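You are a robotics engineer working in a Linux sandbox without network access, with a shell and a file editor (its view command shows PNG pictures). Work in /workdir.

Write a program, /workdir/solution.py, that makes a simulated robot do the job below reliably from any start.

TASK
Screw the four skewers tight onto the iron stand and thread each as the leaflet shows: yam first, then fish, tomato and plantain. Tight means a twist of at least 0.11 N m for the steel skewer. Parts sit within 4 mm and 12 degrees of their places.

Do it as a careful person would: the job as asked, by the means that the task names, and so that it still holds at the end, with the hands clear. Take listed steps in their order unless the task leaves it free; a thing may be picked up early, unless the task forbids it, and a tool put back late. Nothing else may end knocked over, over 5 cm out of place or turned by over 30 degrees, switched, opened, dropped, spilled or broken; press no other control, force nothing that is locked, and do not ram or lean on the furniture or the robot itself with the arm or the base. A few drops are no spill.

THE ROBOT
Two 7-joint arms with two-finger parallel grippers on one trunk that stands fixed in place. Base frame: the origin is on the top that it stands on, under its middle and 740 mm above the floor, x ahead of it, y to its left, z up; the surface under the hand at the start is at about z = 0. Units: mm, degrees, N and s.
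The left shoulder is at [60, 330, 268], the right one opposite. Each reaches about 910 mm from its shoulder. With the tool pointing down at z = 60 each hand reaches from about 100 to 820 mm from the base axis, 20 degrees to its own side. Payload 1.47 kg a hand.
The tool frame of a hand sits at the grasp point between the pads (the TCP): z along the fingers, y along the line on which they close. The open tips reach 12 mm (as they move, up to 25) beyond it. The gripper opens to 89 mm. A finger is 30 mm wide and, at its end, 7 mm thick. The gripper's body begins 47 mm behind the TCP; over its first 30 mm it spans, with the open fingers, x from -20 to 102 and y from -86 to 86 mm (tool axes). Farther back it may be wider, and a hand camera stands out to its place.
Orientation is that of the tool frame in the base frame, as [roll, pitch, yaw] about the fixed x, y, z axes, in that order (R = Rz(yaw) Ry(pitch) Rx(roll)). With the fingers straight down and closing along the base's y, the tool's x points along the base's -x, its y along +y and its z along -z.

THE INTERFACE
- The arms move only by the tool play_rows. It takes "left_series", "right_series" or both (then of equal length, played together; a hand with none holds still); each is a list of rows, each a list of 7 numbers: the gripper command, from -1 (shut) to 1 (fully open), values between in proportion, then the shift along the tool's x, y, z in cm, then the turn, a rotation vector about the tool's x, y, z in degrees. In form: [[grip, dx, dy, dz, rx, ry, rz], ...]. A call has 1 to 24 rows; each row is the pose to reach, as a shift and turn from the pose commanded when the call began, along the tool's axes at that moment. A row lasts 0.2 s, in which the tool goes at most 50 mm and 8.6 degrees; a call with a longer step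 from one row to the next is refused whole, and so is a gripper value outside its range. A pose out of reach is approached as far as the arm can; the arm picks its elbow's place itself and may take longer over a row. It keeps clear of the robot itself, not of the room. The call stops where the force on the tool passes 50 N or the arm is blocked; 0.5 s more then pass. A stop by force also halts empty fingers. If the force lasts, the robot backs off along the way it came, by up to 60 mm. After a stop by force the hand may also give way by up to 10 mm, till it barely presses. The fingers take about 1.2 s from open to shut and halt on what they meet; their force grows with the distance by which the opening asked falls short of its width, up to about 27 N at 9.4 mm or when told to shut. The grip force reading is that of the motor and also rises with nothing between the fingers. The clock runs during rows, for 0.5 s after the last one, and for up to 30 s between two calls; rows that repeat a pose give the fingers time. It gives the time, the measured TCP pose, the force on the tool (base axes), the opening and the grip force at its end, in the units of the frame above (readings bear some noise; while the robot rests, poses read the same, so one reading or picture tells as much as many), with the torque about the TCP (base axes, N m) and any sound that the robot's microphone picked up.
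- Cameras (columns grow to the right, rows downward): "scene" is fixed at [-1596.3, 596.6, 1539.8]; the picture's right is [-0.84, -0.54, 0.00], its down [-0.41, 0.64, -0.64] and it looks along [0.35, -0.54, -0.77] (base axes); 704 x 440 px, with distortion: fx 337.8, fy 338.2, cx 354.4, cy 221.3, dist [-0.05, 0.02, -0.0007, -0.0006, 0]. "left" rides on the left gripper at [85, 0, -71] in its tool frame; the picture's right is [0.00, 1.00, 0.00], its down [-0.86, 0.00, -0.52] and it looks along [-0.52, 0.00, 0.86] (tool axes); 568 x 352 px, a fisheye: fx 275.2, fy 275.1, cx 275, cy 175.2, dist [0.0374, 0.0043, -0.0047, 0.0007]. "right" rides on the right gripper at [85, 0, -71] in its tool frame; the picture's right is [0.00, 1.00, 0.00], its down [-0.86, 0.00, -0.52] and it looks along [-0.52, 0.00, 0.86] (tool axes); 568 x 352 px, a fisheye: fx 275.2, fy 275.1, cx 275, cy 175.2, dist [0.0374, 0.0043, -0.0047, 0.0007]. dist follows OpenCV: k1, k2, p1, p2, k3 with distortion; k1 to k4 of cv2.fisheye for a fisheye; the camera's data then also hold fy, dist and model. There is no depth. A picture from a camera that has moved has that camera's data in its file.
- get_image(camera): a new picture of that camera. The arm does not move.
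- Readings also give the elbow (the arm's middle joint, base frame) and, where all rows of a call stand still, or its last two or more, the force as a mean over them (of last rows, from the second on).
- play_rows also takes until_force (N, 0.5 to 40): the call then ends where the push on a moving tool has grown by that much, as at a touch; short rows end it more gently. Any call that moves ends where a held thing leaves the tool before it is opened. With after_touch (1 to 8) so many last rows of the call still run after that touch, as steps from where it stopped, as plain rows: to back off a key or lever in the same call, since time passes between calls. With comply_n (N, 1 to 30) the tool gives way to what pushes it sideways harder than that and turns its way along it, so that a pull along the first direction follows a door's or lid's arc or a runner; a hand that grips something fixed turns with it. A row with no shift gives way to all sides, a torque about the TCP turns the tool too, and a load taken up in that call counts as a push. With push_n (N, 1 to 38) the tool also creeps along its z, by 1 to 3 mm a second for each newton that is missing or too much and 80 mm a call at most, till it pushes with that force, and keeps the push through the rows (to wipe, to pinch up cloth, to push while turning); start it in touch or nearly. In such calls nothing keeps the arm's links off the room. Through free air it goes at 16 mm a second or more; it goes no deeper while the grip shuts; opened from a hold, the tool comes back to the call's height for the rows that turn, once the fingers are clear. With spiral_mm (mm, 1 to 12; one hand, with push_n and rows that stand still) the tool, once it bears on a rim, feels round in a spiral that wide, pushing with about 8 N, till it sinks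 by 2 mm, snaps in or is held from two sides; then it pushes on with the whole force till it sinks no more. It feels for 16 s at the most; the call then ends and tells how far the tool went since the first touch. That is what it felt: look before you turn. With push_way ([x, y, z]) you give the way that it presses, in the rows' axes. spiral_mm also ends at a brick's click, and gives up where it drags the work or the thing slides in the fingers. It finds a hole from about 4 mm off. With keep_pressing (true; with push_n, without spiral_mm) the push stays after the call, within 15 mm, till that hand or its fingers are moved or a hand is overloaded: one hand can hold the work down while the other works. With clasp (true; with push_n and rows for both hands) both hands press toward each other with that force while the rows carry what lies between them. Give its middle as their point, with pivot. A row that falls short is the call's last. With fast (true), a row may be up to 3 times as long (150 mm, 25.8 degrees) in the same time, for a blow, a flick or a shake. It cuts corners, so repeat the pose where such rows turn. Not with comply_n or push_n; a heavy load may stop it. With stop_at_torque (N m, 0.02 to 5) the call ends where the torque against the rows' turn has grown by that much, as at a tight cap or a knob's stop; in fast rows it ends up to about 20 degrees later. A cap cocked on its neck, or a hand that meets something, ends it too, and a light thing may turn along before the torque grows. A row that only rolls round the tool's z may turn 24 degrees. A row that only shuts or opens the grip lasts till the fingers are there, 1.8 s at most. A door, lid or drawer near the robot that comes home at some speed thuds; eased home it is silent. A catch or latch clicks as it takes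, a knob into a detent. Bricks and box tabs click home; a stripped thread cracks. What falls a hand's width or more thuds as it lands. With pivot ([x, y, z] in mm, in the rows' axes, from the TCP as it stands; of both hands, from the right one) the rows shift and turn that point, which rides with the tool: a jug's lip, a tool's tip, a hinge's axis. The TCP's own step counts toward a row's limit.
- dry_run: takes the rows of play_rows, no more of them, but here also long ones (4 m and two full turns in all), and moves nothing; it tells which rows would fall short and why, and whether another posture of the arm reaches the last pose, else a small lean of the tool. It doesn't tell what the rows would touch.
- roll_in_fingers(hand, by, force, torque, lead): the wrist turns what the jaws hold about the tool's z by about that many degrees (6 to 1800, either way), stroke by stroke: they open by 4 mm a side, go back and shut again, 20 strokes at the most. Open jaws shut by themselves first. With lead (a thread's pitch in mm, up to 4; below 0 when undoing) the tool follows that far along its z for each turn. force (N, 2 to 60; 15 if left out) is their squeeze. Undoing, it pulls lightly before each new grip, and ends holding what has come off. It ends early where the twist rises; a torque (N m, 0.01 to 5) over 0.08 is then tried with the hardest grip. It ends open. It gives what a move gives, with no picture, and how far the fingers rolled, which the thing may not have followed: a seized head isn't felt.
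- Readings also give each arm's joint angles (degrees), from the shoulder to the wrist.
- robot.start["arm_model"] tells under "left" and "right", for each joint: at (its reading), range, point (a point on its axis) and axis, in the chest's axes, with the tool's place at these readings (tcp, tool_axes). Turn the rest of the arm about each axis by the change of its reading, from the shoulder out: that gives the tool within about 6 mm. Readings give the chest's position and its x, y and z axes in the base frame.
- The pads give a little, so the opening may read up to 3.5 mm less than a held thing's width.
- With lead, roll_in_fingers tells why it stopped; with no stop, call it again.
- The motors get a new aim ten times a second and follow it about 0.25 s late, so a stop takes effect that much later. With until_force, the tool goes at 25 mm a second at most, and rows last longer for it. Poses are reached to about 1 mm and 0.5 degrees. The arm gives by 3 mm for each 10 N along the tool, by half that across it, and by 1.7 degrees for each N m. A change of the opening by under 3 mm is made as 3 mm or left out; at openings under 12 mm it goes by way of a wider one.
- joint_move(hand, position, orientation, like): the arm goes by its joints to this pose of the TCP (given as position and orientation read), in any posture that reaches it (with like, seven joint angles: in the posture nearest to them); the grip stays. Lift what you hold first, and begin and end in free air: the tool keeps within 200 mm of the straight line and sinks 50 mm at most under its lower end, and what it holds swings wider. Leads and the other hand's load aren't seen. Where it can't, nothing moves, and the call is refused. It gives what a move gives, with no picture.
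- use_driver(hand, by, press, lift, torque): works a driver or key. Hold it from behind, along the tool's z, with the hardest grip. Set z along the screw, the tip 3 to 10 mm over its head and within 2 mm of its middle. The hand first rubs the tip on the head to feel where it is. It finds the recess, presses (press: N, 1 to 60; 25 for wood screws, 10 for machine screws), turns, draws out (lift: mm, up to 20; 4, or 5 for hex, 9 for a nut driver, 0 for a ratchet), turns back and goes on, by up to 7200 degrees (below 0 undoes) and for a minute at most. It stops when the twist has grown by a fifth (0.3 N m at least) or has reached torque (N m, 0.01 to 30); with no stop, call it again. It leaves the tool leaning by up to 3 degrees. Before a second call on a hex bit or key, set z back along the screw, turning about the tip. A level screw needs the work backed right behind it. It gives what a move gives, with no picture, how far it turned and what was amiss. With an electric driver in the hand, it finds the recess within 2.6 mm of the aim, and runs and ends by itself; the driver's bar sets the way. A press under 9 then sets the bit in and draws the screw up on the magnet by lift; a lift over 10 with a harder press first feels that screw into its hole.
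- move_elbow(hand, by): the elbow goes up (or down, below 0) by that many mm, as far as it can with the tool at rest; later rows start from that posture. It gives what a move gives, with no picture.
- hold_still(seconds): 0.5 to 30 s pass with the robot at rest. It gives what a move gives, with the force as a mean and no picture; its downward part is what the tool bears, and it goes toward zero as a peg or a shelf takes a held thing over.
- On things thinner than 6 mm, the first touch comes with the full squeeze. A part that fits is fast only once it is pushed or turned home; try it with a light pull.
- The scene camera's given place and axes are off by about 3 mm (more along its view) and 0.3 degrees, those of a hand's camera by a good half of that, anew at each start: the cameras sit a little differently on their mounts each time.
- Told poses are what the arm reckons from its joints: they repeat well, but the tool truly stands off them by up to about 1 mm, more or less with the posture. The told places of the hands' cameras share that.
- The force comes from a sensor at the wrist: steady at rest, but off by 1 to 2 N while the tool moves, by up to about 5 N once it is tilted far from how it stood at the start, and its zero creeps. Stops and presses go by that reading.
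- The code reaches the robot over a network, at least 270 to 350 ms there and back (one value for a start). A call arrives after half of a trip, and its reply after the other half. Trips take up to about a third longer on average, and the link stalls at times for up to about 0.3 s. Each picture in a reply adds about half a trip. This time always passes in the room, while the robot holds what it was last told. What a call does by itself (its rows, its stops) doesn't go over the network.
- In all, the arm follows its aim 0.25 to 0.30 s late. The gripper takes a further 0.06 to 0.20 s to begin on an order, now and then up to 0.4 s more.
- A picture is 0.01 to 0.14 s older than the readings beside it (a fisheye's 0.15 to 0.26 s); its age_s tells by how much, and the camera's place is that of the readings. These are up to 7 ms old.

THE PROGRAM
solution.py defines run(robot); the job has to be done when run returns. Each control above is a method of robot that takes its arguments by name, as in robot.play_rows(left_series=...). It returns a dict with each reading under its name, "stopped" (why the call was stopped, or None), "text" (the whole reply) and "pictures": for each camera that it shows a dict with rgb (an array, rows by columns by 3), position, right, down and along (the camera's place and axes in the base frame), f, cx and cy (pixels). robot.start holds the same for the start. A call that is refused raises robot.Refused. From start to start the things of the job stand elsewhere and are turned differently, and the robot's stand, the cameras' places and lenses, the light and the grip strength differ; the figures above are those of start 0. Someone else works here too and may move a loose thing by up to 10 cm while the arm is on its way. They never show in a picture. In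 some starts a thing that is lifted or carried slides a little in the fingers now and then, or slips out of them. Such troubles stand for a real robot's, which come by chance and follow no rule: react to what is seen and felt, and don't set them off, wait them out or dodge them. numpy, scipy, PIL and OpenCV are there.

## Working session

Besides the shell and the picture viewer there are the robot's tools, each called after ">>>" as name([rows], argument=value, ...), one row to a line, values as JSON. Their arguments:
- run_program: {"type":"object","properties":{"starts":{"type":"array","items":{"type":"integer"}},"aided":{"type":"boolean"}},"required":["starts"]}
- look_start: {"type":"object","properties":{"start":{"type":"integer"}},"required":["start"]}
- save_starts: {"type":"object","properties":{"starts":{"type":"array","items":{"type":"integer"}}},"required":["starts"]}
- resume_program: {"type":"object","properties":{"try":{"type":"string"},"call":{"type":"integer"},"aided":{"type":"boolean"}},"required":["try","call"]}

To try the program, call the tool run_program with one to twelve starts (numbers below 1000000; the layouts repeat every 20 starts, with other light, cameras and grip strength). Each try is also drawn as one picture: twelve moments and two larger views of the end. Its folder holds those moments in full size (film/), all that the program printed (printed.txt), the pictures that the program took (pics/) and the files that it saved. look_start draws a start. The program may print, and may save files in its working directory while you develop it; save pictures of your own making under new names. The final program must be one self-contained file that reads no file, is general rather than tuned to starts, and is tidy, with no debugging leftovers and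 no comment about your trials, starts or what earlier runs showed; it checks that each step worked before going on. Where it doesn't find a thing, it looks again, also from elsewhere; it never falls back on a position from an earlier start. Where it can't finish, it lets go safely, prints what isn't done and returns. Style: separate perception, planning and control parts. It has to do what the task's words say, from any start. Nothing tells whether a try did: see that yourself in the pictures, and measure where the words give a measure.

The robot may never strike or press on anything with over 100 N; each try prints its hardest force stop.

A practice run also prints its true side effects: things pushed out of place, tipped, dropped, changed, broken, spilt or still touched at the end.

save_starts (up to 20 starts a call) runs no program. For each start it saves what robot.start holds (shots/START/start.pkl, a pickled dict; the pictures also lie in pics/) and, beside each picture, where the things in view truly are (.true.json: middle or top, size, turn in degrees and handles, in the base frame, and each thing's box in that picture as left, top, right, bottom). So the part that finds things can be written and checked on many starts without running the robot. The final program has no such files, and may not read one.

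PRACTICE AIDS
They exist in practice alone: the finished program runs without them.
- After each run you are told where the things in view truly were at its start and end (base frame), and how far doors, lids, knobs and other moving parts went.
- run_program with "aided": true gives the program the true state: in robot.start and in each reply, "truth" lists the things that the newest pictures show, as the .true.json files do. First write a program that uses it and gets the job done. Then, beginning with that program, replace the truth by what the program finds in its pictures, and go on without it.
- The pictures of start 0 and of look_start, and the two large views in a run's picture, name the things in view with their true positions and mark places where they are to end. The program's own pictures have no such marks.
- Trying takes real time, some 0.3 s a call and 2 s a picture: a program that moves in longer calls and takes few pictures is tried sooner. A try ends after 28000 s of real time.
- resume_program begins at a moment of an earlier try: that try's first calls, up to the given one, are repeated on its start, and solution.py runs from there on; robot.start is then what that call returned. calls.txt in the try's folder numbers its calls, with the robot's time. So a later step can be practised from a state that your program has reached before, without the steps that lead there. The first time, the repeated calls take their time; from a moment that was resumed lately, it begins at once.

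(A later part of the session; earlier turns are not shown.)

```bash
cd /workdir; cat src/p3_parts.py src/p4_plan.py
```

```text
# ---- loose skewers and pieces of food --------------------------------------------------


LEAST_OUTLINE = {YAM: 0.55, FISH: 0.33, TOMATO: 0.75, PLANTAIN: 0.6}
PLAIN_PIECE = 1.25
FALLEN_LEVEL = FOOT_RADIUS + TRAY_FLOOR / 2


@dataclass(eq=False)
class Skewer:
    place: np.ndarray
    quality: float
    floor: float = TRAY_FLOOR


@dataclass(eq=False)
class Fallen:
    """A skewer on its side: the middle of its foot, and the way that its tip points."""
    place: np.ndarray
    yaw: float
    quality: float


@dataclass(eq=False)
class Piece:
    food: Food
    place: np.ndarray
    yaw: float
    quality: float
    pinkness: float
    floor: float = TRAY_FLOOR


def steel_on_tray(view):
    """Light where steel shows against the teal tray or shade."""
    return 2 * view.red - view.logs[..., 1]


def steel_on_wood(view):
    """Light where steel shows against the wooden top."""
    return view.logs[..., 2] - view.red


def tints(logs):
    """Warmth (red over green) and yellowness (green over blue) of log colours."""
    return logs[..., 0] - logs[..., 1], logs[..., 1] - logs[..., 2]


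def find_standing_skewers(view, steel, near, reach):
    """The upright skewers, found by the tops of their feet in an image that shows steel light."""
    z = TRAY_FLOOR + FOOT_HEIGHT
    places, votes = ring_votes(view, steel, near, reach, z, (FOOT_RADIUS - 3, FOOT_RADIUS + 3), 0.35, 1.5)
    found = []
    for guess in peaks(places, votes, 0.55, 13):
        centre, quality = fit_disc(view, steel, guess, z, FOOT_RADIUS, 0.25)
        warmth, yellowness = tints(np.median(ring_colours(view, centre, [6.0, 8.0], z), 0))
        if quality > 0.55 and -0.12 < warmth < 0.25 and yellowness < 0.35:
            if rod_edges(view, centre + 0.75 * NUDGES, z + 5, TRAY_FLOOR + SKEWER_LENGTH).max() > 0.5:
                found.append(Skewer(centre, quality))
    return found


def fit_fallen(view, steel, near):
    """The skewer on its side that best fits a foot seen near a place."""
    def score(poses):
        feet, along, across = poses[:, None, :2], heading(poses[:, 2:]), heading(poses[:, 2:] + 90)

        def edge(lengths, offsets, outward, runs, soft):
            outline = feet + np.reshape(lengths, (-1, 1)) * along + np.reshape(offsets, (-1, 1)) * across
            step = edge_step(view, steel, outline, outward, FALLEN_LEVEL, 2.0)
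            return np.tanh(step.reshape(len(poses), runs, -1).mean(2) / soft)

        # The foot's flanks mirror the ground, so they are sampled twice as far apart as the other edges.
        rod = np.minimum(*(edge(np.linspace(13, 85, 30), s * ROD_RADIUS, s * across, 5, 0.06) for s in (1, -1)))
        sides = np.minimum(*(edge(np.linspace(-6, 6, 7), s * 10.0, 2 * s * across, 1, 0.08) for s in (1, -1)))
        ends = sum(edge(s * FOOT_HEIGHT / 2, [-8, -7, -6, 6, 7, 8], s * along, 1, 0.12) for s in (1, -1))
        foot = 0.5 * sides[:, 0] + 0.25 * ends[:, 0]
        return 0.3 * (rod.mean(1) + foot) + 0.4 * np.minimum(rod.mean(1), foot)

    poses = np.array([(*near + 2.0 * nudge, yaw) for nudge in NUDGES for yaw in range(0, 360, 2)])
    best, quality = climb(score, poses[np.argmax(score(poses))], [1.2, 1.2, 1.2])
    teal = max(0.0, 0.05 - np.percentile(tints(ring_colours(view, best[:2], [6.5], FALLEN_LEVEL))[0], 25))
    return Fallen(best[:2], best[2], quality - teal)


def find_fallen_skewers(view, near, reach):
    """The skewers that lie on their sides. Steel is warmer than the teal tray and less yellow than wood or food."""
    found = []
    for steel in (np.subtract(*tints(view.logs)), steel_on_wood(view)):
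        places, votes = ring_votes(view, steel, near, reach, FALLEN_LEVEL, (5.0, 17.0), 0.08, 1.5)
        found += [fit_fallen(view, steel, guess) for guess in peaks(places, votes, 0.5, 13)
                  if abs(np.median(tints(ring_colours(view, guess, [3.0, 6.0], FALLEN_LEVEL))[0]) - 0.1) < 0.25]
    return [fallen for fallen in found if fallen.quality > 0.45]


def food_round(view, hole, z, pale):
    """The food whose colours lie round a hole (or None), and how pink it is. Pale flesh is taken as told."""
    logs = ring_colours(view, hole, [5.0, 7.0, 9.0, 11.0, 13.0], z)
    if np.percentile(np.subtract(*tints(logs)) + 0.15 * glare(logs[:, 0]), 90) > 0.44:
        return TOMATO, 0.0
    logs = ring_colours(view, hole, [6.5, 8.0, 9.5, 11.0], z)
    warmths, yellows = tints(logs)
    red, warmth, yellowness = np.median(logs[:, 0]), np.median(warmths), np.median(yellows)
    if np.mean(np.abs(logs[:, 0] - red) < 0.4) < 0.88 or min(warmth + 0.05, yellowness) < -0.08 * glare(red):
        return None, 0.0
    marbling = np.percentile(warmths, 90) - np.percentile(warmths, 10)
    return PLANTAIN if yellowness > 0.48 - 0.13 * glare(red) else pale, float(warmth + 2 * marbling - yellowness)


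def side_outline(food, yaws):
    """Points and outward normals (yaws, n, 2) round a piece, in four runs of equal length."""
    angles = np.arange(-41.25, 315, 7.5)
    if not food.square:
        normals = heading(angles + yaws[:, None])
        return food.width / 2 * normals, normals
    sides = np.round(angles / 90) * 90 + yaws[:, None]
    along = wrap(angles, 90) / 45 * 11.0
    return 15.2 * heading(sides) + along[:, None] * heading(sides + 90), heading(sides)


def fit_outline(view, food, centre):
    """The turn of a piece, and how much of its outline shows (0 to 1)."""
    yaws = np.arange(-45.0, 45.0, 3.0) if food.square else np.zeros(1)
    points, normals = side_outline(food, yaws)
    facing = np.sum(normals * (view.place[:2] - centre - points), -1) / (view.place[2] - TRAY_FLOOR)
    if food is TOMATO:
        z = TRAY_FLOOR + food.height / 2 - 5.5 * np.tanh(facing)
    else:
        z = TRAY_FLOOR + np.where(facing > 0, 3.0, food.height - 3)
    steps = np.stack([edge_step(view, view.logs, centre + points + slack * normals, normals, z, 1.5)
                      for slack in (-1.5, -0.5, 0.5, 1.5)])
    if food is FISH:
        warmth, yellowness = tints(steps)
        strength = np.tanh((warmth - yellowness) / 0.15)
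    else:
        strength = np.tanh(np.linalg.norm(steps, axis=-1) / 0.45)
    scores = strength.reshape(4, len(yaws), 4, -1).mean(3).max(0).mean(1)
    scores = ndimage.gaussian_filter1d(scores, 2.0, mode="wrap")
    return float(yaws[np.argmax(scores)]), float(scores.max())


def fit_hole(view, near, top, radius=HOLE_RADIUS):
    return fit_disc(view, -view.red, near, top - 1.0, radius, 0.25)


def find_pieces(view, near, reach, pale):
    """The pieces of food that lie with their holes upright."""
    z = TRAY_FLOOR + 22.0
    places, votes = ring_votes(view, view.red, near, reach, z, (7.0, 1.0), 0.4, 1.25)
    found = []
    for guess in peaks(places, votes, 0.7, 13):
        food, pinkness = food_round(view, guess, z, pale)
        if food is None:
            continue
        top = TRAY_FLOOR + food.height
        # Where the picture burns out, holes look smaller and too little of an outline is left to tell the turn.
        burnt = np.median(glare(ring_colours(view, guess, [8.0, 20.0], z)[:, 1])) ** 2
        centre, hole = fit_hole(view, view.on_level(view.pixels(at(guess, z)), top - 1), top, HOLE_RADIUS - burnt)
        if hole < 0.75:
            continue
        yaw, outline = fit_outline(view, food, centre)
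        if outline > LEAST_OUTLINE[food] * (1 - 0.85 * burnt):
            found.append(Piece(food, centre, yaw if outline > LEAST_OUTLINE[food] else 0.0, hole + outline, pinkness))
    return found


def beyond(outline, place):
    """How far a place lies outside an outline; without one, nothing lies outside."""
    return 0.0 if outline is None else -cv2.pointPolygonTest(outline, place.tolist(), True)


def on_its_floor(view, thing, tray):
    """Parts are sought at a tray's level; one found beyond the tray's outline lies lower, on the bare top."""
    if beyond(tray, thing.place) < TRAY_MARGIN:
        return thing
    top = FOOT_HEIGHT if isinstance(thing, Skewer) else thing.food.height
    return replace(thing, place=view.on_level(view.pixels(at(thing.place, TRAY_FLOOR + top)), top), floor=0.0)


def slide_of_held(view, offset):
    """How far a held piece has slid down from the tool offset of its top's middle, and how well its hole shows."""
    fits = []
    for slide in (0.0, 4.0, 8.0, 12.0):
        top = view.from_tool(offset + slide * UP)
        centre, quality = fit_hole(view, top, top[2])
        fits.append((quality, view.to_tool(at(centre, top[2] - 1.0))))
    quality, seen = max(fits, key=lambda fit: fit[0])
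    camera = view.to_tool(view.place)
    hole = camera + (seen - camera) * (offset[0] - camera[0]) / (seen[0] - camera[0])
    return hole[2] - 1.0 - offset[2], quality


def colour_match(logs, food):
    """Which of these log colours could be this food's."""
    warmth, yellowness = tints(logs)
    slack = 0.2 * glare(logs[:, 0])
    if food is TOMATO:
        return warmth > 0.9 - slack
    if food is PLANTAIN:
        return (yellowness > 0.6 - slack) & (warmth > 0.1 - slack) & (warmth < 0.85)
    if food is FISH:
        return (warmth > 0.03 - slack) & (warmth < 0.7) & (yellowness < warmth + 0.1)
    return (warmth > -0.05 - slack) & (warmth < 0.3) & (yellowness > warmth + 0.1 - slack) & (yellowness < 0.6)


def shows_on_skewer(view, food, stud, top):
    """The share of a ring round a skewer, at the height of a piece's top, that has the food's colour."""
    radii = {TOMATO: [8.0, 10.0, 12.0], PLANTAIN: [6.0, 8.5, 11.0]}.get(food, [9.0, 11.0, 13.0])
    logs = ring_colours(view, stud, radii, top - 7 if food is TOMATO else top)
    dish = np.percentile(ring_colours(view, stud, [20.0, 24.0], BOSS_TOP)[:, 0], 25)
    return float(np.mean(colour_match(logs, food) & (logs[:, 0] > dish + 0.5)))


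# ======================================================================================
# Planning
# ======================================================================================

SHOULDERS = {"left": np.array([60.0, 330.0]), "right": np.array([60.0, -330.0])}
USUAL_YAW = {"left": 90.0, "right": -90.0}
OTHER_SIDE = {"left": "right", "right": "left"}

TRAVEL_HEIGHT = 192.0
FINGER_ROOM, BRUSH = 52.0, 3.0
WRIST_BEHIND_TCP, WRIST_RANGE = 247.0, 160.0
PAD_MIDDLE = np.array([0.0, 0.0, 16.0])
PAD_CORNER = np.array([-15.0, 0.0, 25.0])

# The skewers go on from the far side, so that the leaning hand always has a free way to the next foot.
MOUNTING_ORDER = (2, 3, 1, 0)
FOOT_LEAN, FOOT_YAW, FOOT_STROKE = 45.0, 80.0, 28.0
FOOT_OPENING, FOOT_GRIP_HEIGHT = 36.0, 18.5
ROD_OPENING, ROD_GRIP_HEIGHT = 28.0, 91.0

# A fallen skewer is laid on the bare top before the left shoulder, where the hand has room to lean either way.
LAYING_PLACE, LAYING_YAW, STANDING_PLACE = np.array([520.0, 260.0]), 120.0, np.array([470.0, 335.0])
LYING_SLOPE, RAISING_LEAN, RAISING_HOLD = 5.5, 50.0, 48.0


@dataclass
class Pose:
    position: np.ndarray
    yaw: float
    lean: float = 0.0

    @property
    def axes(self):
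        return hand_axes(self.yaw, self.lean)

    def point(self, offset):
        return self.position + self.axes @ offset

    def shifted(self, vector):
        return Pose(self.position + vector, self.yaw, self.lean)

    def at_height(self, z):
        return Pose(at(self.position, z), self.yaw, self.lean)

    def is_like(self, other):
        return apart(self.position, other.position) < 4 and abs(self.yaw - other.yaw) < 40 and self.lean == other.lean

    def towards(self, goal, share):
        return Pose(self.position + share * (goal.position - self.position),
                    self.yaw + share * (goal.yaw - self.yaw), self.lean + share * (goal.lean - self.lean))


@dataclass
class Grip:
    thing: object
    pose: Pose
    opening: float
    merit: float


def pose_putting(offset, point, yaw, lean=0.0):
    """The pose that puts a point of the tool frame on a place."""
    return Pose(point - hand_axes(yaw, lean) @ offset, yaw, lean)


def middle_yaw(side, place):
    """The yaw at which the wrist stands in the middle of its range over a place."""
    return bearing(place[:2] - SHOULDERS[side]) + 2 * USUAL_YAW[side]


def wrist_yaws(side, place, yaws):
    """Those of the yaws that the wrist can take over a place, counted as its range runs."""
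    middle = middle_yaw(side, place)
    return [middle + off for off in wrap(np.asarray(yaws, float) - middle) if abs(off) <= WRIST_RANGE]


def reachable_yaw(side, place, yaw):
    middle = middle_yaw(side, place)
    return float(np.clip(yaw, middle - WRIST_RANGE, middle + WRIST_RANGE))


def wrist_radius(side, pose):
    return apart(pose.point(np.array([0.0, 0.0, -WRIST_BEHIND_TCP])), SHOULDERS[side])


@lru_cache(maxsize=None)
def hand_skin(gap):
    """Points on the outside of the hand, in its tool frame."""
    points = []
    for low, high in hand_boxes(gap):
        lines = [np.linspace(a, b, int((b - a) / 5) + 2) for a, b in zip(low, high)]
        grid = np.stack(np.meshgrid(*lines), -1).reshape(-1, 3)
        points.append(grid[((grid == low) | (grid == high)).any(1)])
    return np.concatenate(points)


def clearance(pose, gap, posts):
    """The least distance between the hand and posts, each an upright cylinder (x, y, radius, top)."""
    skin = pose.position + hand_skin(gap) @ pose.axes.T
    least = 50.0
    for x, y, radius, top in posts:
        low = skin[skin[:, 2] < top + least]
        if len(low):
            aside, above = np.hypot(low[:, 0] - x, low[:, 1] - y) - radius, low[:, 2] - top
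            least = min(least, np.hypot(np.maximum(aside, 0), np.maximum(above, 0)).min())
    return least


def thinned(posts, by):
    return [(x, y, radius - by, top) for x, y, radius, top in posts]


def posts_of(thing):
    if isinstance(thing, Skewer):
        return [(*thing.place, FOOT_RADIUS, thing.floor + FOOT_HEIGHT),
                (*thing.place, ROD_RADIUS, thing.floor + SKEWER_LENGTH)]
    return [(*thing.place, thing.food.width / 2 + 2 * thing.food.square, thing.floor + thing.food.height)]


def posts_of_stand(stand, stack_tops):
    posts = [(*stand.centre, RIM_RADIUS, RIM_HEIGHT)]
    for index, top in enumerate(stack_tops):
        if top is not None:
            posts += [(*stand.stud(index), ROD_RADIUS, MOUNTED_TIP), (*stand.stud(index), 18.0, top)]
    return posts


def piece_grip_pose(piece, yaw, lean):
    """The pads round a piece, with their lowest corner just over its floor."""
    slope = np.radians(abs(lean))
    height = piece.floor + 2 + 9 * np.cos(slope) + 15 * np.sin(slope)
    return pose_putting(PAD_MIDDLE, at(piece.place, height), yaw, lean)


def piece_grips(side, piece, posts, brush):
    """The ways to take a piece, the fingers brushing its neighbours by so many mm at most.

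    The hand leans only for a piece that lies too near its shoulder for an upright hand.
    """
    posts = thinned(posts, brush)
    yaws = piece.yaw + np.arange(0, 360, 90) if piece.food.square else np.arange(0, 360, 15)
    distance = apart(piece.place, SHOULDERS[side])
    grips = []
    for lean in (0.0,) if distance > 235 else (0.0, -12.0, -18.0, -24.0, -30.0):
        for yaw in wrist_yaws(side, piece.place, yaws):
            pose = piece_grip_pose(piece, yaw, lean)
            if wrist_radius(side, pose) < (228 if lean else 205):
                continue
            for slack in (14.0, 9.0):
                room = clearance(pose, piece.food.width + slack, posts)
                if room > 0.5:
                    merit = (min(room, 5) + slack / 2 - abs(lean) / 2 + min(distance, 235) / 20 + distance / 500
                             - abs(yaw - USUAL_YAW[side] * (2 if lean else 1)) / 90)
                    grips.append(Grip(piece, pose, piece.food.width + slack, merit))
                    break
    return grips


def threading_yaw(side, stand, index, grip_yaw):
    """The yaw that sets a piece square to the stand, and as nearly as may be the way round that it lay."""
    yaws = wrist_yaws(side, stand.stud(index), stand.yaw + np.arange(0, 360, 90))
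    return min(yaws, key=lambda yaw: (abs(wrap(yaw - grip_yaw, 180)) > 45, abs(yaw - 0.8 * USUAL_YAW[side])))


def rod_grip_pose(side, skewer, posts):
    """The upright hand round a loose skewer's rod, turned so that it has room."""
    def merit(pose):
        return min(clearance(pose, ROD_OPENING, posts), 8.0) - abs(pose.yaw - USUAL_YAW[side]) / 30

    yaws = wrist_yaws(side, skewer.place, np.arange(0, 360, 15))
    return max((Pose(at(skewer.place, skewer.floor + ROD_GRIP_HEIGHT), yaw) for yaw in yaws), key=merit)


def yaws_along(side, fallen):
    """The yaws that set the pads along a fallen skewer; first the one that keeps the camera off the far side."""
    return sorted(wrist_yaws(side, fallen.place, [fallen.yaw, fallen.yaw + 180]), key=lambda yaw: -heading(yaw)[0])


def fallen_grips(side, fallen, posts):
    """The ways for the upright hand to take a fallen skewer, the best first: by its foot, or along its rod."""
    grips = []
    for along, opening in ((-4.0, 34.0), (-13.0, 30.0), (32.0, 16.0), (52.0, 16.0), (72.0, 16.0)):
        pose = Pose(at(fallen.place + along * heading(fallen.yaw), PAD_CORNER[2] + 2), yaws_along(side, fallen)[0])
        room = clearance(pose, opening, thinned(posts, BRUSH))
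        if room > 0.5:
            grips.append(Grip(fallen, pose, opening, min(room, BRUSH + 2) - abs(along) / 40))
    return sorted(grips, key=lambda grip: -grip.merit)


def laying_pose(side, fallen, pose):
    """The pose that lays a fallen skewer, held from this one, at the laying place."""
    yaw = wrist_yaws(side, LAYING_PLACE, [LAYING_YAW + pose.yaw - fallen.yaw])[0]
    foot = pose.axes.T @ at(fallen.place - pose.position[:2], 0.0)
    return pose_putting(foot, at(LAYING_PLACE, PAD_CORNER[2] + 2), yaw)


def raising_pose(fallen):
    """The hand leans over a lying skewer's tip and holds its rod with the corners of the pads."""
    hold = at(fallen.place + RAISING_HOLD * heading(fallen.yaw), 0.0)
    return pose_putting(PAD_CORNER, hold, LAYING_YAW + wrap(fallen.yaw - LAYING_YAW), RAISING_LEAN)


def foot_grip_pose(stud, yaw, z=FOOT_GRIP_HEIGHT):
    """The leaning hand passes the rod and reaches the skewer's foot with the corners of its pads."""
    return pose_putting(PAD_CORNER, at(stud, z), yaw, FOOT_LEAN)


def foot_grip_yaw(stud, posts):
    """The yaw at which a tightening stroke begins, so that it has room all the way."""
    def merit(yaw):
        room = min(clearance(foot_grip_pose(stud, yaw - turned), FOOT_OPENING, posts) for turned in (0, FOOT_STROKE))
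        return min(room, 12.0) - abs(yaw - FOOT_YAW) / 20

    return max(FOOT_YAW + np.arange(-30.0, 51.0, 5.0), key=merit)


def clear_height(start, end, posts, margin):
    """The top of the highest post within a margin of the way between two places."""
    way = np.linspace(start[:2], end[:2], 60)
    return max([top for x, y, radius, top in posts if np.hypot(*(way - (x, y)).T).min() < radius + margin], default=0.0)
```

```bash
cd /workdir; cat src/p5_hand.py
```

```text
# ======================================================================================
# Control
# ======================================================================================

FULL_OPENING = 89.0
ROWS_A_CALL = 24
EASY_POSTURE = [13, -21, 0, 123, 0, 78, -77]


class Setback(Exception):
    """A step went wrong in a way that another try may mend."""


class Hand:
    """One arm with its gripper and camera. It keeps the commanded pose, to which all rows refer."""

    def __init__(self, robot, side):
        self.robot, self.side = robot, side
        self.read(robot.start)
        self.opening = min(self.gap, FULL_OPENING)
        self.settled = True
        self.adopt_measured()
        picture = robot.start["pictures"][side]
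        self.mount = Mount(self.axes.T @ (picture["position"] - self.position), camera_axes(picture) @ self.axes)

    def read(self, reply):
        def reading(name):
            return np.array(reply[f"{self.side}_{name}"], float)

        self.position, self.axes = reading("position"), turn("xyz", reading("orientation"))
        self.force, self.moment, self.joints = reading("force"), reading("moment"), reading("joint angles")
        self.gap, self.squeeze = float(reading("finger_gap")), float(reading("finger_force"))

    def adopt_measured(self):
        """Take the measured pose for the commanded one, with its yaw counted as the wrist is wound."""
        upright = self.axes @ hand_axes(0.0)
        wound = middle_yaw(self.side, self.position) + np.sign(USUAL_YAW[self.side]) * self.joints[6]
        yaw = wound + wrap(bearing(upright[:2, 1]) - 90 - wound)
        self.aim = Pose(self.position, yaw, bearing([upright[2, 2], -upright[2, 0]]))
        self.aim_axes = self.axes

    def point(self, offset):
        """Where the readings put a point of the tool frame."""
        return self.position + self.axes @ offset

    def presses(self):
        return self.squeeze > 0.9 and self.gap > max(self.opening, 2.5)

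    def holds(self):
        """Whether the fingers press on something. A reading that says no is checked by a second one."""
        if not self.presses():
            self.play([self.aim] * 2)
        return self.presses()

    def is_off_aim(self):
        twist = np.degrees(Rotation.from_matrix(self.aim_axes.T @ self.axes).magnitude())
        return np.linalg.norm(self.position - self.aim.position) > 6 or twist > 4

    def rows(self, poses):
        grip = 2 * self.opening / FULL_OPENING - 1
        rows = [[grip, *self.aim_axes.T @ (pose.position - self.aim.position) / 10,
                 *Rotation.from_matrix(self.aim_axes.T @ pose.axes).as_rotvec(degrees=True)] for pose in poses]
        return {f"{self.side}_series": np.round(rows, 4).tolist()}

    def play(self, poses, touch=None):
        """Play one call of rows. Tells whether they ran to their end or were stopped by the touch asked for."""
        reply = self.robot.play_rows(**self.rows(poses), **({"until_force": touch} if touch else {}))
        self.read(reply)
        stop, last = reply["stopped"], poses[-1]
        self.settled = not stop and len(poses) > 1 and poses[-2] is last
        if stop and "as much as was asked" in stop:
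            line = last.position - self.aim.position
            share = (self.position - self.aim.position) @ line / max(line @ line, 1e-6)
            self.aim = self.aim.towards(last, float(np.clip(share, 0, 1)))
            self.aim_axes = self.aim.axes
            return False
        self.aim, self.aim_axes = last, last.axes
        if stop or "out of reach" in reply["text"]:
            self.adopt_measured()
            raise Setback(f"the {self.side} hand {stop or 'fell short of its pose'}")
        if self.is_off_aim():
            self.rest()
            if self.is_off_aim():
                self.adopt_measured()
                raise Setback(f"the {self.side} hand stands off its pose")
        return True

    def move(self, goal, pace=35.0, turn_pace=8.0, touch=None, settle=False):
        """Go straight to a pose. With touch (N), stop at a push that large. Tells whether the hand got there."""
        start = self.aim
        count = int(max(np.linalg.norm(goal.position - start.position) / pace,
                        np.hypot(goal.yaw - start.yaw, goal.lean - start.lean) / turn_pace)) + 1
        poses = [start.towards(goal, (row + 1) / count) for row in range(count)]
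        poses += poses[-1:] * (2 * settle)
        return all(self.play(poses[row:row + ROWS_A_CALL], touch) for row in range(0, len(poses), ROWS_A_CALL))

    def shift(self, vector, **manner):
        return self.move(self.aim.shifted(vector), **manner)

    def to_height(self, z, **manner):
        return self.move(self.aim.at_height(z), **manner)

    def rise(self, z=TRAVEL_HEIGHT, **manner):
        if self.aim.position[2] < z - 1:
            self.to_height(z, **manner)

    def travel(self, goal, opening=None, height=TRAVEL_HEIGHT):
        """Up, across above the skewers' tips, and down."""
        if apart(goal.position, self.aim.position) > 4 or abs(goal.yaw - self.aim.yaw) > 6:
            self.rise(height)
            self.lift_elbow()
        self.opening = opening or self.opening
        if goal.position[2] < min(height, self.aim.position[2]) - 1:
            self.move(goal.at_height(min(height, self.aim.position[2])))
        self.move(goal, settle=True)

    def roll(self, degrees, shift):
        """Turn the upright hand round its own axis; the yaw grows by these degrees."""
        self.move(Pose(self.aim.position + shift, self.aim.yaw + degrees), turn_pace=23.0)

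    def rest(self):
        if not self.settled:
            self.play([self.aim] * 2)

    def set_opening(self, opening):
        self.opening = opening
        self.play([self.aim])

    def trim(self, offset, place, tolerance=0.5):
        """Bring a point of the tool frame over a place, as closely as the joints allow."""
        for _ in range(3):
            self.rest()
            error = place[:2] - self.point(offset)[:2]
            if np.linalg.norm(error) < tolerance:
                return
            self.shift(at(0.8 * error, 0.0), settle=True)

    def look(self):
        self.rest()
        picture = self.robot.get_image(camera=self.side)["pictures"][self.side]
        return View(picture, self.position, self.gap, self.mount)

    def look_from(self, pose, **way):
        self.travel(pose, **way)
        return self.look()

    def lift_elbow(self):
        """The elbow creeps sideways as the arm works; bring it back up before a joint runs out of range."""
        if abs(self.joints[2]) > 40 and abs(self.joints[1]) > 15:
            self.read(self.robot.move_elbow(hand=self.side, by=200))
            self.settled = False

    def untangle(self):
        """Bring an arm whose shoulder, elbow or wrist has swung over back into the usual posture."""
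        if abs(self.joints[1]) > 80 or abs(self.joints[2]) > 90 or abs(self.joints[4]) > 100:
            with suppress(Setback):
                self.rise(260.0)
            goal = Pose(at((420.0, 0.75 * SHOULDERS[self.side][1]), 320.0), USUAL_YAW[self.side])
            self.read(self.robot.joint_move(hand=self.side, position=goal.position.tolist(),
                                            orientation=[180.0, 0.0, -goal.yaw], like=EASY_POSTURE))
            self.aim, self.aim_axes, self.settled = goal, goal.axes, False

    def twist_about(self, place):
        """The torque on the tool about the upright axis through a place."""
        return self.moment[2] + np.cross(self.position - at(place, 0.0), self.force)[2] / 1000
```

```bash
cd /workdir; cat src/p6_job.py
```

```text
# ======================================================================================
# The job
# ======================================================================================

TRIES, SPIN_STROKES = 5, 6
TIGHT, SURELY_TIGHT = 0.11, 0.18
ENGAGED = BOSS_TOP + 5.5
LOWEST_OVER_SKEWER = MOUNTED_TIP - 43.0
# The room under the hand for a carried skewer, even one that has slid down to the ends of the pads.
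DANGLE = SKEWER_LENGTH + PAD_CORNER[2] + 6

SURVEY_HEIGHT = 240.0
SURVEY_PLACES = {"left": [(330, 160), (330, 30)], "right": [(330, -390), (330, -270), (330, -110)]}
SECOND_SURVEY_PLACES = {"left": [(450, 310), (270, 250), (270, 120), (270, -10), (360, 60)],
                        "right": [(300, -480), (280, -350), (280, -220), (360, -300)]}
FALLEN_SURVEY_POSES = [Pose(np.array([x, y, SURVEY_HEIGHT]), yaw) for x, y, yaw in (
    (380, 30, 90), (330, 20, 180), (330, 160, 180), (380, 180, 90), (480, 300, 120))]
PARKING = {"left": Pose(np.array([330.0, 350.0, 260.0]), 90.0), "right": Pose(np.array([330.0, -520.0, 260.0]), -90.0)}


def ground_in_sight(view):
    """The middle of the ground that a camera sees past the fingers."""
    return view.from_tool(np.array([-20.0, 0.0, 0.0]))[:2]


def kind_of(thing):
    return getattr(thing, "food", Skewer)


def merged(things):
    """One of each thing that several views show: of the kind that most of them tell, the one seen best."""
    things, kept = sorted(things, key=lambda thing: -thing.quality), []
    while things:
        same = [thing for thing in things if apart(thing.place, things[0].place) < 16]
        kinds = [kind_of(thing) for thing in same]
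        kept.append(max(same, key=lambda thing: kinds.count(kind_of(thing))))
        things = [thing for thing in things if thing not in same]
    return kept


def nearest(things, place, within):
    return min((thing for thing in things if apart(thing.place, place) < within),
               key=lambda thing: apart(thing.place, place), default=None)


class Job:
    def __init__(self, robot):
        self.hands = {side: Hand(robot, side) for side in SHOULDERS}
        self.stands = {}
        self.loose = []
        self.pale = {}
        self.trays = {}
        self.stacks = [None] * 4
        self.twists = [0.0] * 4
        self.refused = []
        self.not_confirmed = []
        self.taken_at = {}
        self.free_places = []
        self.upset = False

    # ---- what is known -----------------------------------------------------------------

    def stack_tops(self):
        return [None if stack is None else BOSS_TOP + FOOT_HEIGHT + sum(food.height for food in stack)
                for stack in self.stacks]

    def posts(self, hand, but=None):
        return posts_of_stand(self.stands[hand.side], self.stack_tops()) + [
            post for thing in self.loose if thing is not but for post in posts_of(thing)]

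    def all_of(self, kind):
        return [thing for thing in self.loose if kind_of(thing) is kind]

    def side_of(self, place):
        return "left" if place[1] > self.stands["right"].centre[1] else "right"

    def use(self, side):
        """The hand of this side, with the other one out of its way."""
        self.park(self.hands[OTHER_SIDE[side]])
        self.hands[side].untangle()
        return self.hands[side]

    def park(self, hand):
        if apart(hand.aim.position, PARKING[hand.side].position) > 5:
            hand.travel(PARKING[hand.side], height=SURVEY_HEIGHT)

    # ---- looking -----------------------------------------------------------------------

    def survey_views(self, hand, again=False):
        places, yaw = (SECOND_SURVEY_PLACES, 0.0) if again else (SURVEY_PLACES, USUAL_YAW[hand.side])
        poses = [Pose(at(place, SURVEY_HEIGHT), reachable_yaw(hand.side, place, yaw)) for place in places[hand.side]]
        return [hand.look_from(pose, opening=FULL_OPENING) for pose in poses]

    def things_in(self, view, near, reach, side):
        """The loose things that a view shows round a place. A faint piece counts only beside a plain one."""
        found = find_pieces(view, near, reach, self.pale[side])
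        plain = [thing for thing in found + self.loose if thing.quality > PLAIN_PIECE]
        found = [piece for piece in found if nearest(plain, piece.place, 80)]
        if None in self.stacks:
            found += find_standing_skewers(view, steel_on_tray(view), near, reach)
            if apart(near, STANDING_PLACE) < reach:
                found += find_standing_skewers(view, steel_on_wood(view), STANDING_PLACE, 25)
        centre = self.stands[side].centre
        return [on_its_floor(view, thing, self.trays.get(self.side_of(thing.place)))
                for thing in found if apart(thing.place, centre) > RIM_RADIUS + 5]

    def take_stock(self, side, views):
        """Replace what is known of the loose things on one side of the stand by what these views show."""
        found = merged(thing for view in views for thing in self.things_in(view, ground_in_sight(view), 220, side))
        self.loose = [thing for thing in self.loose if self.side_of(thing.place) != side]
        self.loose += [thing for thing in found if self.side_of(thing.place) == side and not self.is_mirage(thing)]

    def is_mirage(self, thing):
        """Whether closer looks have twice failed to show such a thing at this place."""
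        return sum(kind_of(other) is kind_of(thing) and apart(other.place, thing.place) < 6
                   for other in self.not_confirmed) >= 2

    def survey(self, side, again=False):
        hand = self.use(side)
        self.take_stock(side, self.survey_views(hand) + (self.survey_views(hand, True) if again else []))

    def find_stand(self, hand, views):
        for again in (False, True):
            views = self.survey_views(hand, True) if again else views
            for view in reversed(views):
                centre = locate_stand(view, ground_in_sight(view), 180.0)
                if centre is not None:
                    return centre
        raise Setback("the stand is nowhere to be seen")

    def calibrate(self, hand, near):
        """Measure the camera's seat on the hand, and the stand as this hand reckons it."""
        usual = USUAL_YAW[hand.side]
        for low in (130.0, 150.0, 170.0):
            stations = ((low + 90, usual), (low, 1.94 * usual), (low, usual), (low, 0.0))
            views = [hand.look_from(Pose(at(near, z), yaw), height=z) for z, yaw in stations]
            fit = fit_camera_mount(views, near)
            if fit is not None:
                hand.mount.error, centre = fit
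                hand.mount.cast = colour_cast(views, centre)
                self.stands[hand.side] = Stand(centre, stand_yaw(views, centre, 0.0, 45.0, self.stack_tops())[0])
                return
            near = self.find_stand(hand, views)
        raise Setback(f"the {hand.side} camera shows no clear rim of the stand")

    def first_look(self):
        for hand in self.hands.values():
            hand.untangle()
        views, centre = {}, None
        for side in ("right", "left"):
            hand = self.use(side)
            views[side] = self.survey_views(hand)
            centre = self.find_stand(hand, views[side]) if centre is None else centre
            self.calibrate(hand, centre)
            for view in views[side]:
                view.correct(hand.mount.error)
                view.balance(hand.mount.cast)

        def pinkness(side):
            self.pale[side] = YAM
            self.take_stock(side, views[side])
            return np.median([piece.pinkness for piece in self.all_of(YAM) if self.side_of(piece.place) == side] or [0])

        self.pale[max(views, key=pinkness)] = FISH
        for side in views:
            self.take_stock(side, views[side])
        if any(len(self.all_of(kind)) != 4 for kind in (Skewer, *LAYERS)):
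            for side in views:
                self.survey(side, again=True)
        for side in views:
            places = [thing.place for thing in self.loose if self.side_of(thing.place) == side]
            self.trays[side] = cv2.convexHull(np.float32(places)) if places else None

    def sight_stand(self, hand, height=TRAVEL_HEIGHT):
        """Measure the stand afresh from over its middle, following it if it has moved, and see which studs are bare."""
        stand = self.stands[hand.side]
        for attempt in range(4):
            above = at(stand.centre, height + 20 * attempt)
            views = [hand.look_from(Pose(above, share * USUAL_YAW[hand.side]), height=height) for share in (0.2, 1.0)]
            centres = [centre for centre in (locate_stand(view, stand.centre, 130.0) for view in views)
                       if centre is not None]
            if not centres:
                continue
            moved, stand.centre = apart(np.mean(centres, 0), stand.centre), np.mean(centres, 0)
            if moved < 10 and len(centres) == 2:
                for index in range(4):
                    if self.twists[index] < TIGHT and not self.stacks[index]:
                        self.stacks[index] = [] if bears_skewer(views, stand, index) else None
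                stand.yaw = stand_yaw(views, stand.centre, stand.yaw, 44.0, self.stack_tops())[0]
                return
        raise Setback("the stand doesn't show clearly")

    def stand_is_in_place(self, hand, view):
        stand = self.stands[hand.side]
        centre = locate_stand(view, stand.centre)
        return centre is not None and apart(centre, stand.centre) < 2.0

    def confirm(self, hand, thing):
        """Look at a thing from above it. Tells whether it is still there; if not, the side is surveyed again."""
        found = self.things_in(hand.look(), thing.place, 90, hand.side)
        self.loose += [other for other in found if nearest(self.loose, other.place, 16) is None]
        match = nearest([other for other in found if kind_of(other) is kind_of(thing)], thing.place, 6)
        if match is None:
            print("A part is no longer where it was seen; looking for it again.")
            self.not_confirmed.append(thing)
            self.survey(hand.side)
            return False
        vars(thing).update(vars(match))
        return True

    # ---- a skewer that has fallen over --------------------------------------------------

    def fallen_in(self, view, near, reach):
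        """The fallen skewers that a view shows round the tray, or where they are stood up."""
        def possible(place):
            if apart(place, self.stands["left"].centre) < RIM_RADIUS or nearest(self.loose, place, 20):
                return False
            return beyond(self.trays["left"], place) < 60 or apart(place, (LAYING_PLACE + STANDING_PLACE) / 2) < 90

        return [fallen for fallen in find_fallen_skewers(view, near, reach) if possible(fallen.place)]

    def sight_fallen(self, hand, guess):
        """Look closely along a skewer that is thought to lie there; gives it, or None."""
        pose = Pose(at(guess.place, 165.0), yaws_along(hand.side, guess)[0])
        found = self.fallen_in(hand.look_from(pose, opening=FULL_OPENING), guess.place, 30)
        return next((fallen for fallen in merged(found) if fallen.quality > 0.6), None)

    def find_fallen(self, hand):
        views = [hand.look_from(pose, opening=FULL_OPENING) for pose in FALLEN_SURVEY_POSES]
        found = [fallen for view in views for fallen in self.fallen_in(view, ground_in_sight(view), 200)]
        for guess in merged(found)[:4]:
            fallen = self.sight_fallen(hand, guess)
            if fallen is not None and fallen_grips(hand.side, fallen, self.posts(hand)):
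                return fallen
        self.not_confirmed.clear()
        raise Setback("no loose skewer is in sight with room for the fingers round it")

    def close_on_fallen(self, hand, pose, opening):
        """Feel down round a fallen skewer and grip it. Tells whether the hand got low enough and holds it."""
        hand.travel(pose.shifted(45.0 * UP), opening=opening)
        hand.move(pose, pace=4, touch=3.0)
        if hand.position[2] > pose.position[2] + 11:
            return False
        hand.shift(1.2 * UP)
        hand.set_opening(0.0)
        self.taken_at[hand.side] = hand.aim
        return hand.holds()

    def lay_ready(self, hand, fallen):
        """Carry a fallen skewer to the laying place; gives it as it then lies."""
        for grip in fallen_grips(hand.side, fallen, self.posts(hand)):
            if self.close_on_fallen(hand, grip.pose, grip.opening):
                goal = laying_pose(hand.side, fallen, grip.pose)
                hand.travel(goal.shifted(30.0 * UP))
                self.set_down(hand, goal)
                laid = self.sight_fallen(hand, Fallen(LAYING_PLACE, LAYING_YAW, 0.0))
                if laid is None:
                    raise Setback("the fallen skewer doesn't show where it was laid")
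                return laid
            hand.set_opening(grip.opening)
        raise Setback("the fingers find no hold on the fallen skewer")

    def raise_fallen(self, hand):
        """Take a fallen skewer with the hand leaning one way and stand it up with the hand leaning the other."""
        fallen = self.find_fallen(hand)
        print("A skewer has fallen over; standing it up again.")
        if apart(fallen.place, LAYING_PLACE) > 25 or abs(wrap(fallen.yaw - LAYING_YAW)) > 30:
            fallen = self.lay_ready(hand, fallen)
        if not self.close_on_fallen(hand, raising_pose(fallen), ROD_OPENING):
            raise Setback("the fingers missed the fallen skewer's rod")
        underside = at(fallen.place - FOOT_HEIGHT / 2 * heading(fallen.yaw), FOOT_RADIUS + 1.5)
        foot = hand.axes.T @ (underside - hand.position)
        goal = pose_putting(foot, at(STANDING_PLACE, 0.0), LAYING_YAW, RAISING_LEAN - 90 - LYING_SLOPE)
        hand.shift(60.0 * UP)
        hand.move(goal.shifted(30.0 * UP), settle=True)
        self.set_down(hand, goal.shifted(-5.0 * UP))
        hand.untangle()
        self.loose.append(Skewer(STANDING_PLACE, 0.0, floor=0.0))

    # ---- skewers -----------------------------------------------------------------------

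    def take_skewer(self, hand):
        """Grip the skewer nearest to the stand by its rod. Gives the tool offset of its foot's underside."""
        for _ in range(2 * TRIES):
            if not self.all_of(Skewer):
                self.survey(hand.side, again=True)
            if not self.all_of(Skewer):
                self.raise_fallen(hand)
            skewer = nearest(self.all_of(Skewer), self.stands[hand.side].centre, np.inf)
            pose = rod_grip_pose(hand.side, skewer, self.posts(hand, but=skewer))
            hand.travel(pose.at_height(175.0), opening=ROD_OPENING)
            if self.confirm(hand, skewer):
                return self.grip_rod(hand, skewer)
        raise Setback("no skewer stays where it was seen")

    def grip_rod(self, hand, skewer):
        hand.move(Pose(at(skewer.place, 165.0), hand.aim.yaw))
< truncated lines 298-371 >
...- free
            hand.roll(-260.0, np.zeros(3))
            push = np.clip(push + hand.force - free, -8, 8)
            hand.set_opening(16.0)
            back = 260.0 if stroke < SPIN_STROKES - 1 else USUAL_YAW[hand.side] - hand.aim.yaw
            hand.roll(back, at(0.15 * push, -0.5))

    def turn_foot(self, hand, stud, steps):
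        """One tightening stroke with a fresh grip on the foot; gives the greatest twist that it met."""
        start = hand.twist_about(stud)
        hand.set_opening(0.0)
        if hand.gap < 2 * FOOT_RADIUS - 5:
            raise Setback("the fingers missed the skewer's foot")
        twists = []
        for step in steps:
            turned = pose_putting(PAD_CORNER, hand.aim.point(PAD_CORNER), hand.aim.yaw - step, FOOT_LEAN)
            hand.move(turned, turn_pace=2.5)
            twists.append(hand.twist_about(stud))
        hand.set_opening(FOOT_OPENING)
        zeros = start + (hand.twist_about(stud) - start) * np.cumsum(steps) / sum(steps)
        return float(np.max(twists - zeros))

    def tighten(self, hand, index):
        """The rod is too thin to carry the twist, so the leaning hand takes the foot. Gives the twist reached."""
        stud = self.stands[hand.side].stud(index)
        others = [post for post in self.posts(hand)[1:] if apart(post, stud) > 5]
        yaw = foot_grip_yaw(stud, others)
        hand.rise(185.0)
        hand.lift_elbow()
        hand.opening = FOOT_OPENING
        hand.move(foot_grip_pose(stud, yaw, 165.0))
        hand.move(foot_grip_pose(stud, yaw, 45.0), pace=20)
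        twists = []
        try:
            for grip in range(8):
                loose = max(twists, default=0.0) < 0.06 and grip != 1
                # The pads bite better at some angles on the knurled foot, so each grip starts at another.
                start = foot_grip_pose(stud, yaw if loose else yaw - 8 * (-grip % 3))
                if not hand.move(start, pace=5, touch=None if grip else 6.0):
                    raise Setback("the hand met something on its way to the skewer's foot")
                hand.trim(PAD_CORNER, stud, 0.8)
                twists.append(self.turn_foot(hand, stud, [FOOT_STROKE] if loose else [4.0] * 3))
                if grip and max(twists[1:]) >= SURELY_TIGHT or grip == 3 and max(twists) < 0.06:
                    break
        finally:
            hand.set_opening(FOOT_OPENING)
            hand.shift(150.0 * UP)
            hand.move(Pose(at(stud, 200.0), USUAL_YAW[hand.side]))
        return max(twists)

    def mount(self, index):
        hand = self.use("left")
        self.sight_stand(hand)
        if self.stacks[index] is None:
            self.seat_skewer(hand, index, self.take_skewer(hand))
            self.stacks[index] = []
        self.spin_down(hand, index)
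        self.twists[index] = self.tighten(hand, index)
        if self.twists[index] < TIGHT:
            raise Setback(f"the skewer takes only {self.twists[index]:.2f} N m")

    # ---- food --------------------------------------------------------------------------

    def grips_on(self, hand, pieces):
        """The ways to take one of these pieces, the best first."""
        for brush in (0.0, BRUSH):
            grips = [grip for piece in pieces
                     for grip in piece_grips(hand.side, piece, self.posts(hand, but=piece), brush)
                     if not any(grip.pose.is_like(pose) for pose in self.refused)]
            if grips:
                return sorted(grips, key=lambda grip: -grip.merit)
        return []

    def crowding(self, food):
        """The other pieces that lie close to a piece of this food."""
        return [thing for thing in self.loose if kind_of(thing) not in (Skewer, food)
                and nearest(self.all_of(food), thing.place, FINGER_ROOM)]

    def approach_piece(self, food):
        """Bring a hand over the piece of this food that is best to take, or else over one that is in its way."""
        for _ in range(2 * TRIES):
            if not self.all_of(food):
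                for side in SHOULDERS:
                    self.survey(side, again=True)
            if not self.all_of(food):
                self.not_confirmed.clear()
                raise Setback(f"no loose {food.name} is in sight")
            hand = self.use(self.side_of(self.all_of(food)[0].place))
            grips = self.grips_on(hand, self.all_of(food)) or self.grips_on(hand, self.crowding(food))
            if not grips:
                break
            planned = grips[0]
            hand.travel(planned.pose.shifted(64.0 * UP), opening=planned.opening)
            if self.confirm(hand, planned.thing):
                for grip in self.grips_on(hand, [planned.thing]):
                    if grip.pose.is_like(planned.pose):
                        return hand, grip
        raise Setback(f"the hand finds no way to take a piece of {food.name}")

    def close_gently(self, hand, food):
        """Close in steps till the pads press with a few newtons, which leaves no dent."""
        opening = food.gentle_opening + food.wider_by
        while opening > food.gentle_opening - 2:
            if hand.opening - opening < 3:  # The fingers make no smaller step.
                hand.set_opening(food.width + 4)
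            hand.set_opening(opening)
            if hand.squeeze > 3.0:
                return
            opening = opening - 0.75 if hand.presses() else min(opening - 0.75, food.gentle_opening)
        raise Setback(f"the fingers closed on no {food.name}")

    def grip_piece(self, hand, grip):
        """Go down round a piece and close the fingers on it."""
        piece, low = grip.thing, grip.pose.position[2]
        hand.opening = grip.opening
        self.refused.append(grip.pose)
        hand.move(grip.pose.shifted(32.0 * UP), settle=True)
        hand.trim(PAD_MIDDLE, piece.place, 1.0)
        if not hand.to_height(low, pace=5, touch=4.0):
            if hand.position[2] > low + 8:
                raise Setback(f"the fingers met something on their way down to the {piece.food.name}")
            hand.shift(1.5 * UP)
        self.refused.pop()
        self.close_gently(hand, piece.food)
        self.loose.remove(piece)
        self.taken_at[hand.side] = hand.aim

    def hole_in_hand(self, hand, piece):
        """The tool offset of the middle of a gripped piece's top."""
        view, top = hand.look(), piece.floor + piece.food.height
        expected = view.from_tool(view.to_tool(at(piece.place, top)) * [1, 0, 1])
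        hole, quality = fit_hole(view, expected, top)
        if quality < 0.55:
            raise Setback(f"the hole of the gripped {piece.food.name} doesn't show")
        place = (hole + piece.place) / 2 if apart(hole, expected) < 2 else hole
        return view.to_tool(at(place, top)) * [1, 0, 1]

    def set_down(self, hand, pose):
        """Lower what the hand holds till it stands or the hand is at this pose, and let go."""
        hand.move(pose.shifted(-1.0 * UP), pace=4, touch=3.0)
        hand.set_opening(hand.gap + 14)
        del self.taken_at[hand.side]
        hand.rise()

    def move_aside(self, hand, grip):
        """Move a piece that is in the way, or that only a leaning hand can take, to a place where another one lay."""
        piece = grip.thing
        places = [place for place in self.free_places if nearest(self.loose, place, FINGER_ROOM) is None
                  and self.side_of(place) == hand.side and apart(place, SHOULDERS[hand.side]) > 225]
        if not places:
            raise Setback(f"there is no free place for the {piece.food.name}")
        place = min(places, key=lambda place: apart(place, piece.place))
        self.grip_piece(hand, grip)
        goal = hand.aim.shifted(at(place - piece.place, TRAY_FLOOR - piece.floor))
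        hand.travel(goal.shifted(40.0 * UP), height=goal.position[2] + 40)
        self.set_down(hand, goal)
        self.loose.append(replace(piece, place=place, floor=TRAY_FLOOR))

    def take_piece(self, food):
        """Grip a piece of this food with an upright hand; gives the hand and the tool offset of the piece's top."""
        for _ in range(TRIES):
            hand, grip = self.approach_piece(food)
            if grip.pose.lean or grip.thing.food is not food:
                self.move_aside(hand, grip)
                continue
            self.grip_piece(hand, grip)
            if grip.thing.floor == TRAY_FLOOR:
                self.free_places.append(grip.thing.place)
            return hand, self.hole_in_hand(hand, grip.thing)
        raise Setback(f"no piece of {food.name} comes free")

    def lower_over_tip(self, hand, underside, release):
        """Lower a held piece round the rod. Tells whether the tip went into its hole."""
        free = hand.force
        for _ in range(6):
            if hand.to_height(release, pace=5, touch=2.5):
                return True
            push, depth = hand.force - free, MOUNTED_TIP - hand.point(underside)[2]
            if push[2] > 1.5 and not 7 < depth < 18:
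                break
            hand.shift(at(np.clip(0.4 * push[:2], -1, 1), 0.0))
        return depth >= 18

    def carry_to_skewer(self, hand, index, food, hole):
        """Bring a held piece over a skewer; gives the tool offset of the piece's underside."""
        stand = self.stands[hand.side]
        yaw = threading_yaw(hand.side, stand, index, hand.aim.yaw)
        view = hand.look_from(pose_putting(hole, at(stand.stud(index), 0.0), yaw).at_height(TRAVEL_HEIGHT))
        if not hand.holds():
            raise Setback(f"the {food.name} slipped out of the fingers")
        slide, quality = slide_of_held(view, hole)
        if not self.stand_is_in_place(hand, view):
            self.sight_stand(hand)
            yaw = threading_yaw(hand.side, stand, index, yaw)
            hand.travel(pose_putting(hole, at(stand.stud(index), 0.0), yaw).at_height(TRAVEL_HEIGHT))
        return hole + [0, 0, food.height + (np.clip(slide, 0, 16) if quality > 0.5 else 0)]

    def slip_on(self, hand, index, food, underside):
        """Lower a held piece round the rod as far as the hand can follow."""
        stand, yaw = self.stands[hand.side], hand.aim.yaw
        release = max(LOWEST_OVER_SKEWER, self.stack_tops()[index] + 1.5 + underside[2])
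        for nudge in NUDGES:
            place = stand.stud(index) + 2.5 * nudge
            hand.move(pose_putting(underside, at(place, MOUNTED_TIP + 8), yaw), pace=15, settle=True)
            hand.trim(underside, place, 0.7)
            if self.lower_over_tip(hand, underside, release):
                return
            hand.rise(MOUNTED_TIP + 8 + underside[2])
        raise Setback(f"the {food.name} doesn't go over the skewer's tip")

    def sits_on_skewer(self, hand, index, food):
        stud, top = self.stands[hand.side].stud(index), self.stack_tops()[index] + food.height
        poses = hand.aim.at_height(TRAVEL_HEIGHT), Pose(at(stud, TRAVEL_HEIGHT), 0.2 * USUAL_YAW[hand.side])
        return any(shows_on_skewer(hand.look_from(pose), food, stud, top) > 0.62 for pose in poses)

    def thread(self, index, food):
        hand, hole = self.take_piece(food)
        underside = self.carry_to_skewer(hand, index, food, hole)
        try:
            self.slip_on(hand, index, food, underside)
        except Setback:
            if hand.holds():  # A piece that has slipped out over the tip may still have gone down the rod.
                raise
        if food.square:
            hand.set_opening(hand.gap + 3)  # It slides down between the pads, which keep it from spinning.
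        hand.set_opening(food.width + 9)
        del self.taken_at[hand.side]
        if not self.sits_on_skewer(hand, index, food):
            raise Setback(f"the {food.name} doesn't show on its skewer")
        self.stacks[index].append(food)

    # ---- the whole ---------------------------------------------------------------------

    def free_hands(self):
        """Put what a hand still holds back where it was taken, open the fingers and lift the hands."""
        for hand in self.hands.values():
            if hand.position[2] > TRAVEL_HEIGHT - 20:
                hand.untangle()
            pose = self.taken_at.get(hand.side)
            if pose is not None and hand.holds():
                hand.travel(pose.shifted(60.0 * UP), height=MOUNTED_TIP + DANGLE)
                self.set_down(hand, pose)
            self.taken_at.pop(hand.side, None)
            if hand.aim.position[2] < TRAVEL_HEIGHT:
                hand.set_opening(max(hand.opening, hand.gap + 10 * hand.holds()))
                with suppress(Setback):  # A stretched arm gets no higher till its hand is upright.
                    hand.rise()
                hand.move(Pose(at(hand.aim.position, TRAVEL_HEIGHT), hand.aim.yaw))

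    def persist(self, step, *arguments):
        """Try a step till it works, looking round afresh after each setback. Tells whether it worked."""
        for _ in range(TRIES):
            try:
                if self.upset:
                    self.free_hands()
                    for side in self.pale:
                        self.survey(side)
                self.upset = False
                step(*arguments)
                return True
            except Setback as setback:
                print(f"Setback: {setback}.")
                self.upset = True
        return False

    def thread_layer(self, food):
        below = list(LAYERS[:LAYERS.index(food)])
        side = self.side_of(self.all_of(food)[0].place) if self.all_of(food) else "left"
        self.persist(lambda: self.sight_stand(self.use(side)))
        for index in MOUNTING_ORDER:
            if self.stacks[index] == below:
                self.persist(self.thread, index, food)

    def work(self):
        if not self.persist(self.first_look):
            return
        for index in MOUNTING_ORDER:
            self.persist(self.mount, index)
        for food in LAYERS:
            self.thread_layer(food)

    def leave(self):
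        self.free_hands()
        for hand in self.hands.values():
            self.park(hand)

    def undone(self):
        for number, index in enumerate(MOUNTING_ORDER, 1):
            stack = self.stacks[index]
            if stack is None:
                yield f"skewer {number} is not on the stand and bears no food"
                continue
            if self.twists[index] < TIGHT:
                yield f"skewer {number} is not tight"
            if len(stack) < len(LAYERS):
                yield f"skewer {number} lacks " + ", ".join(food.name for food in LAYERS[len(stack):])


def run(robot):
    job = Job(robot)
    for part in (job.work, job.leave):
        try:
            part()
        except (Setback, robot.Refused) as trouble:
            print(f"Stopped: {trouble}.")
    undone = list(job.undone())
    twists = ", ".join(f"{job.twists[index]:.2f}" for index in MOUNTING_ORDER)
    print("Not done: " + "; ".join(undone) + "." if undone else f"Done. The skewers took {twists} N m.")
```

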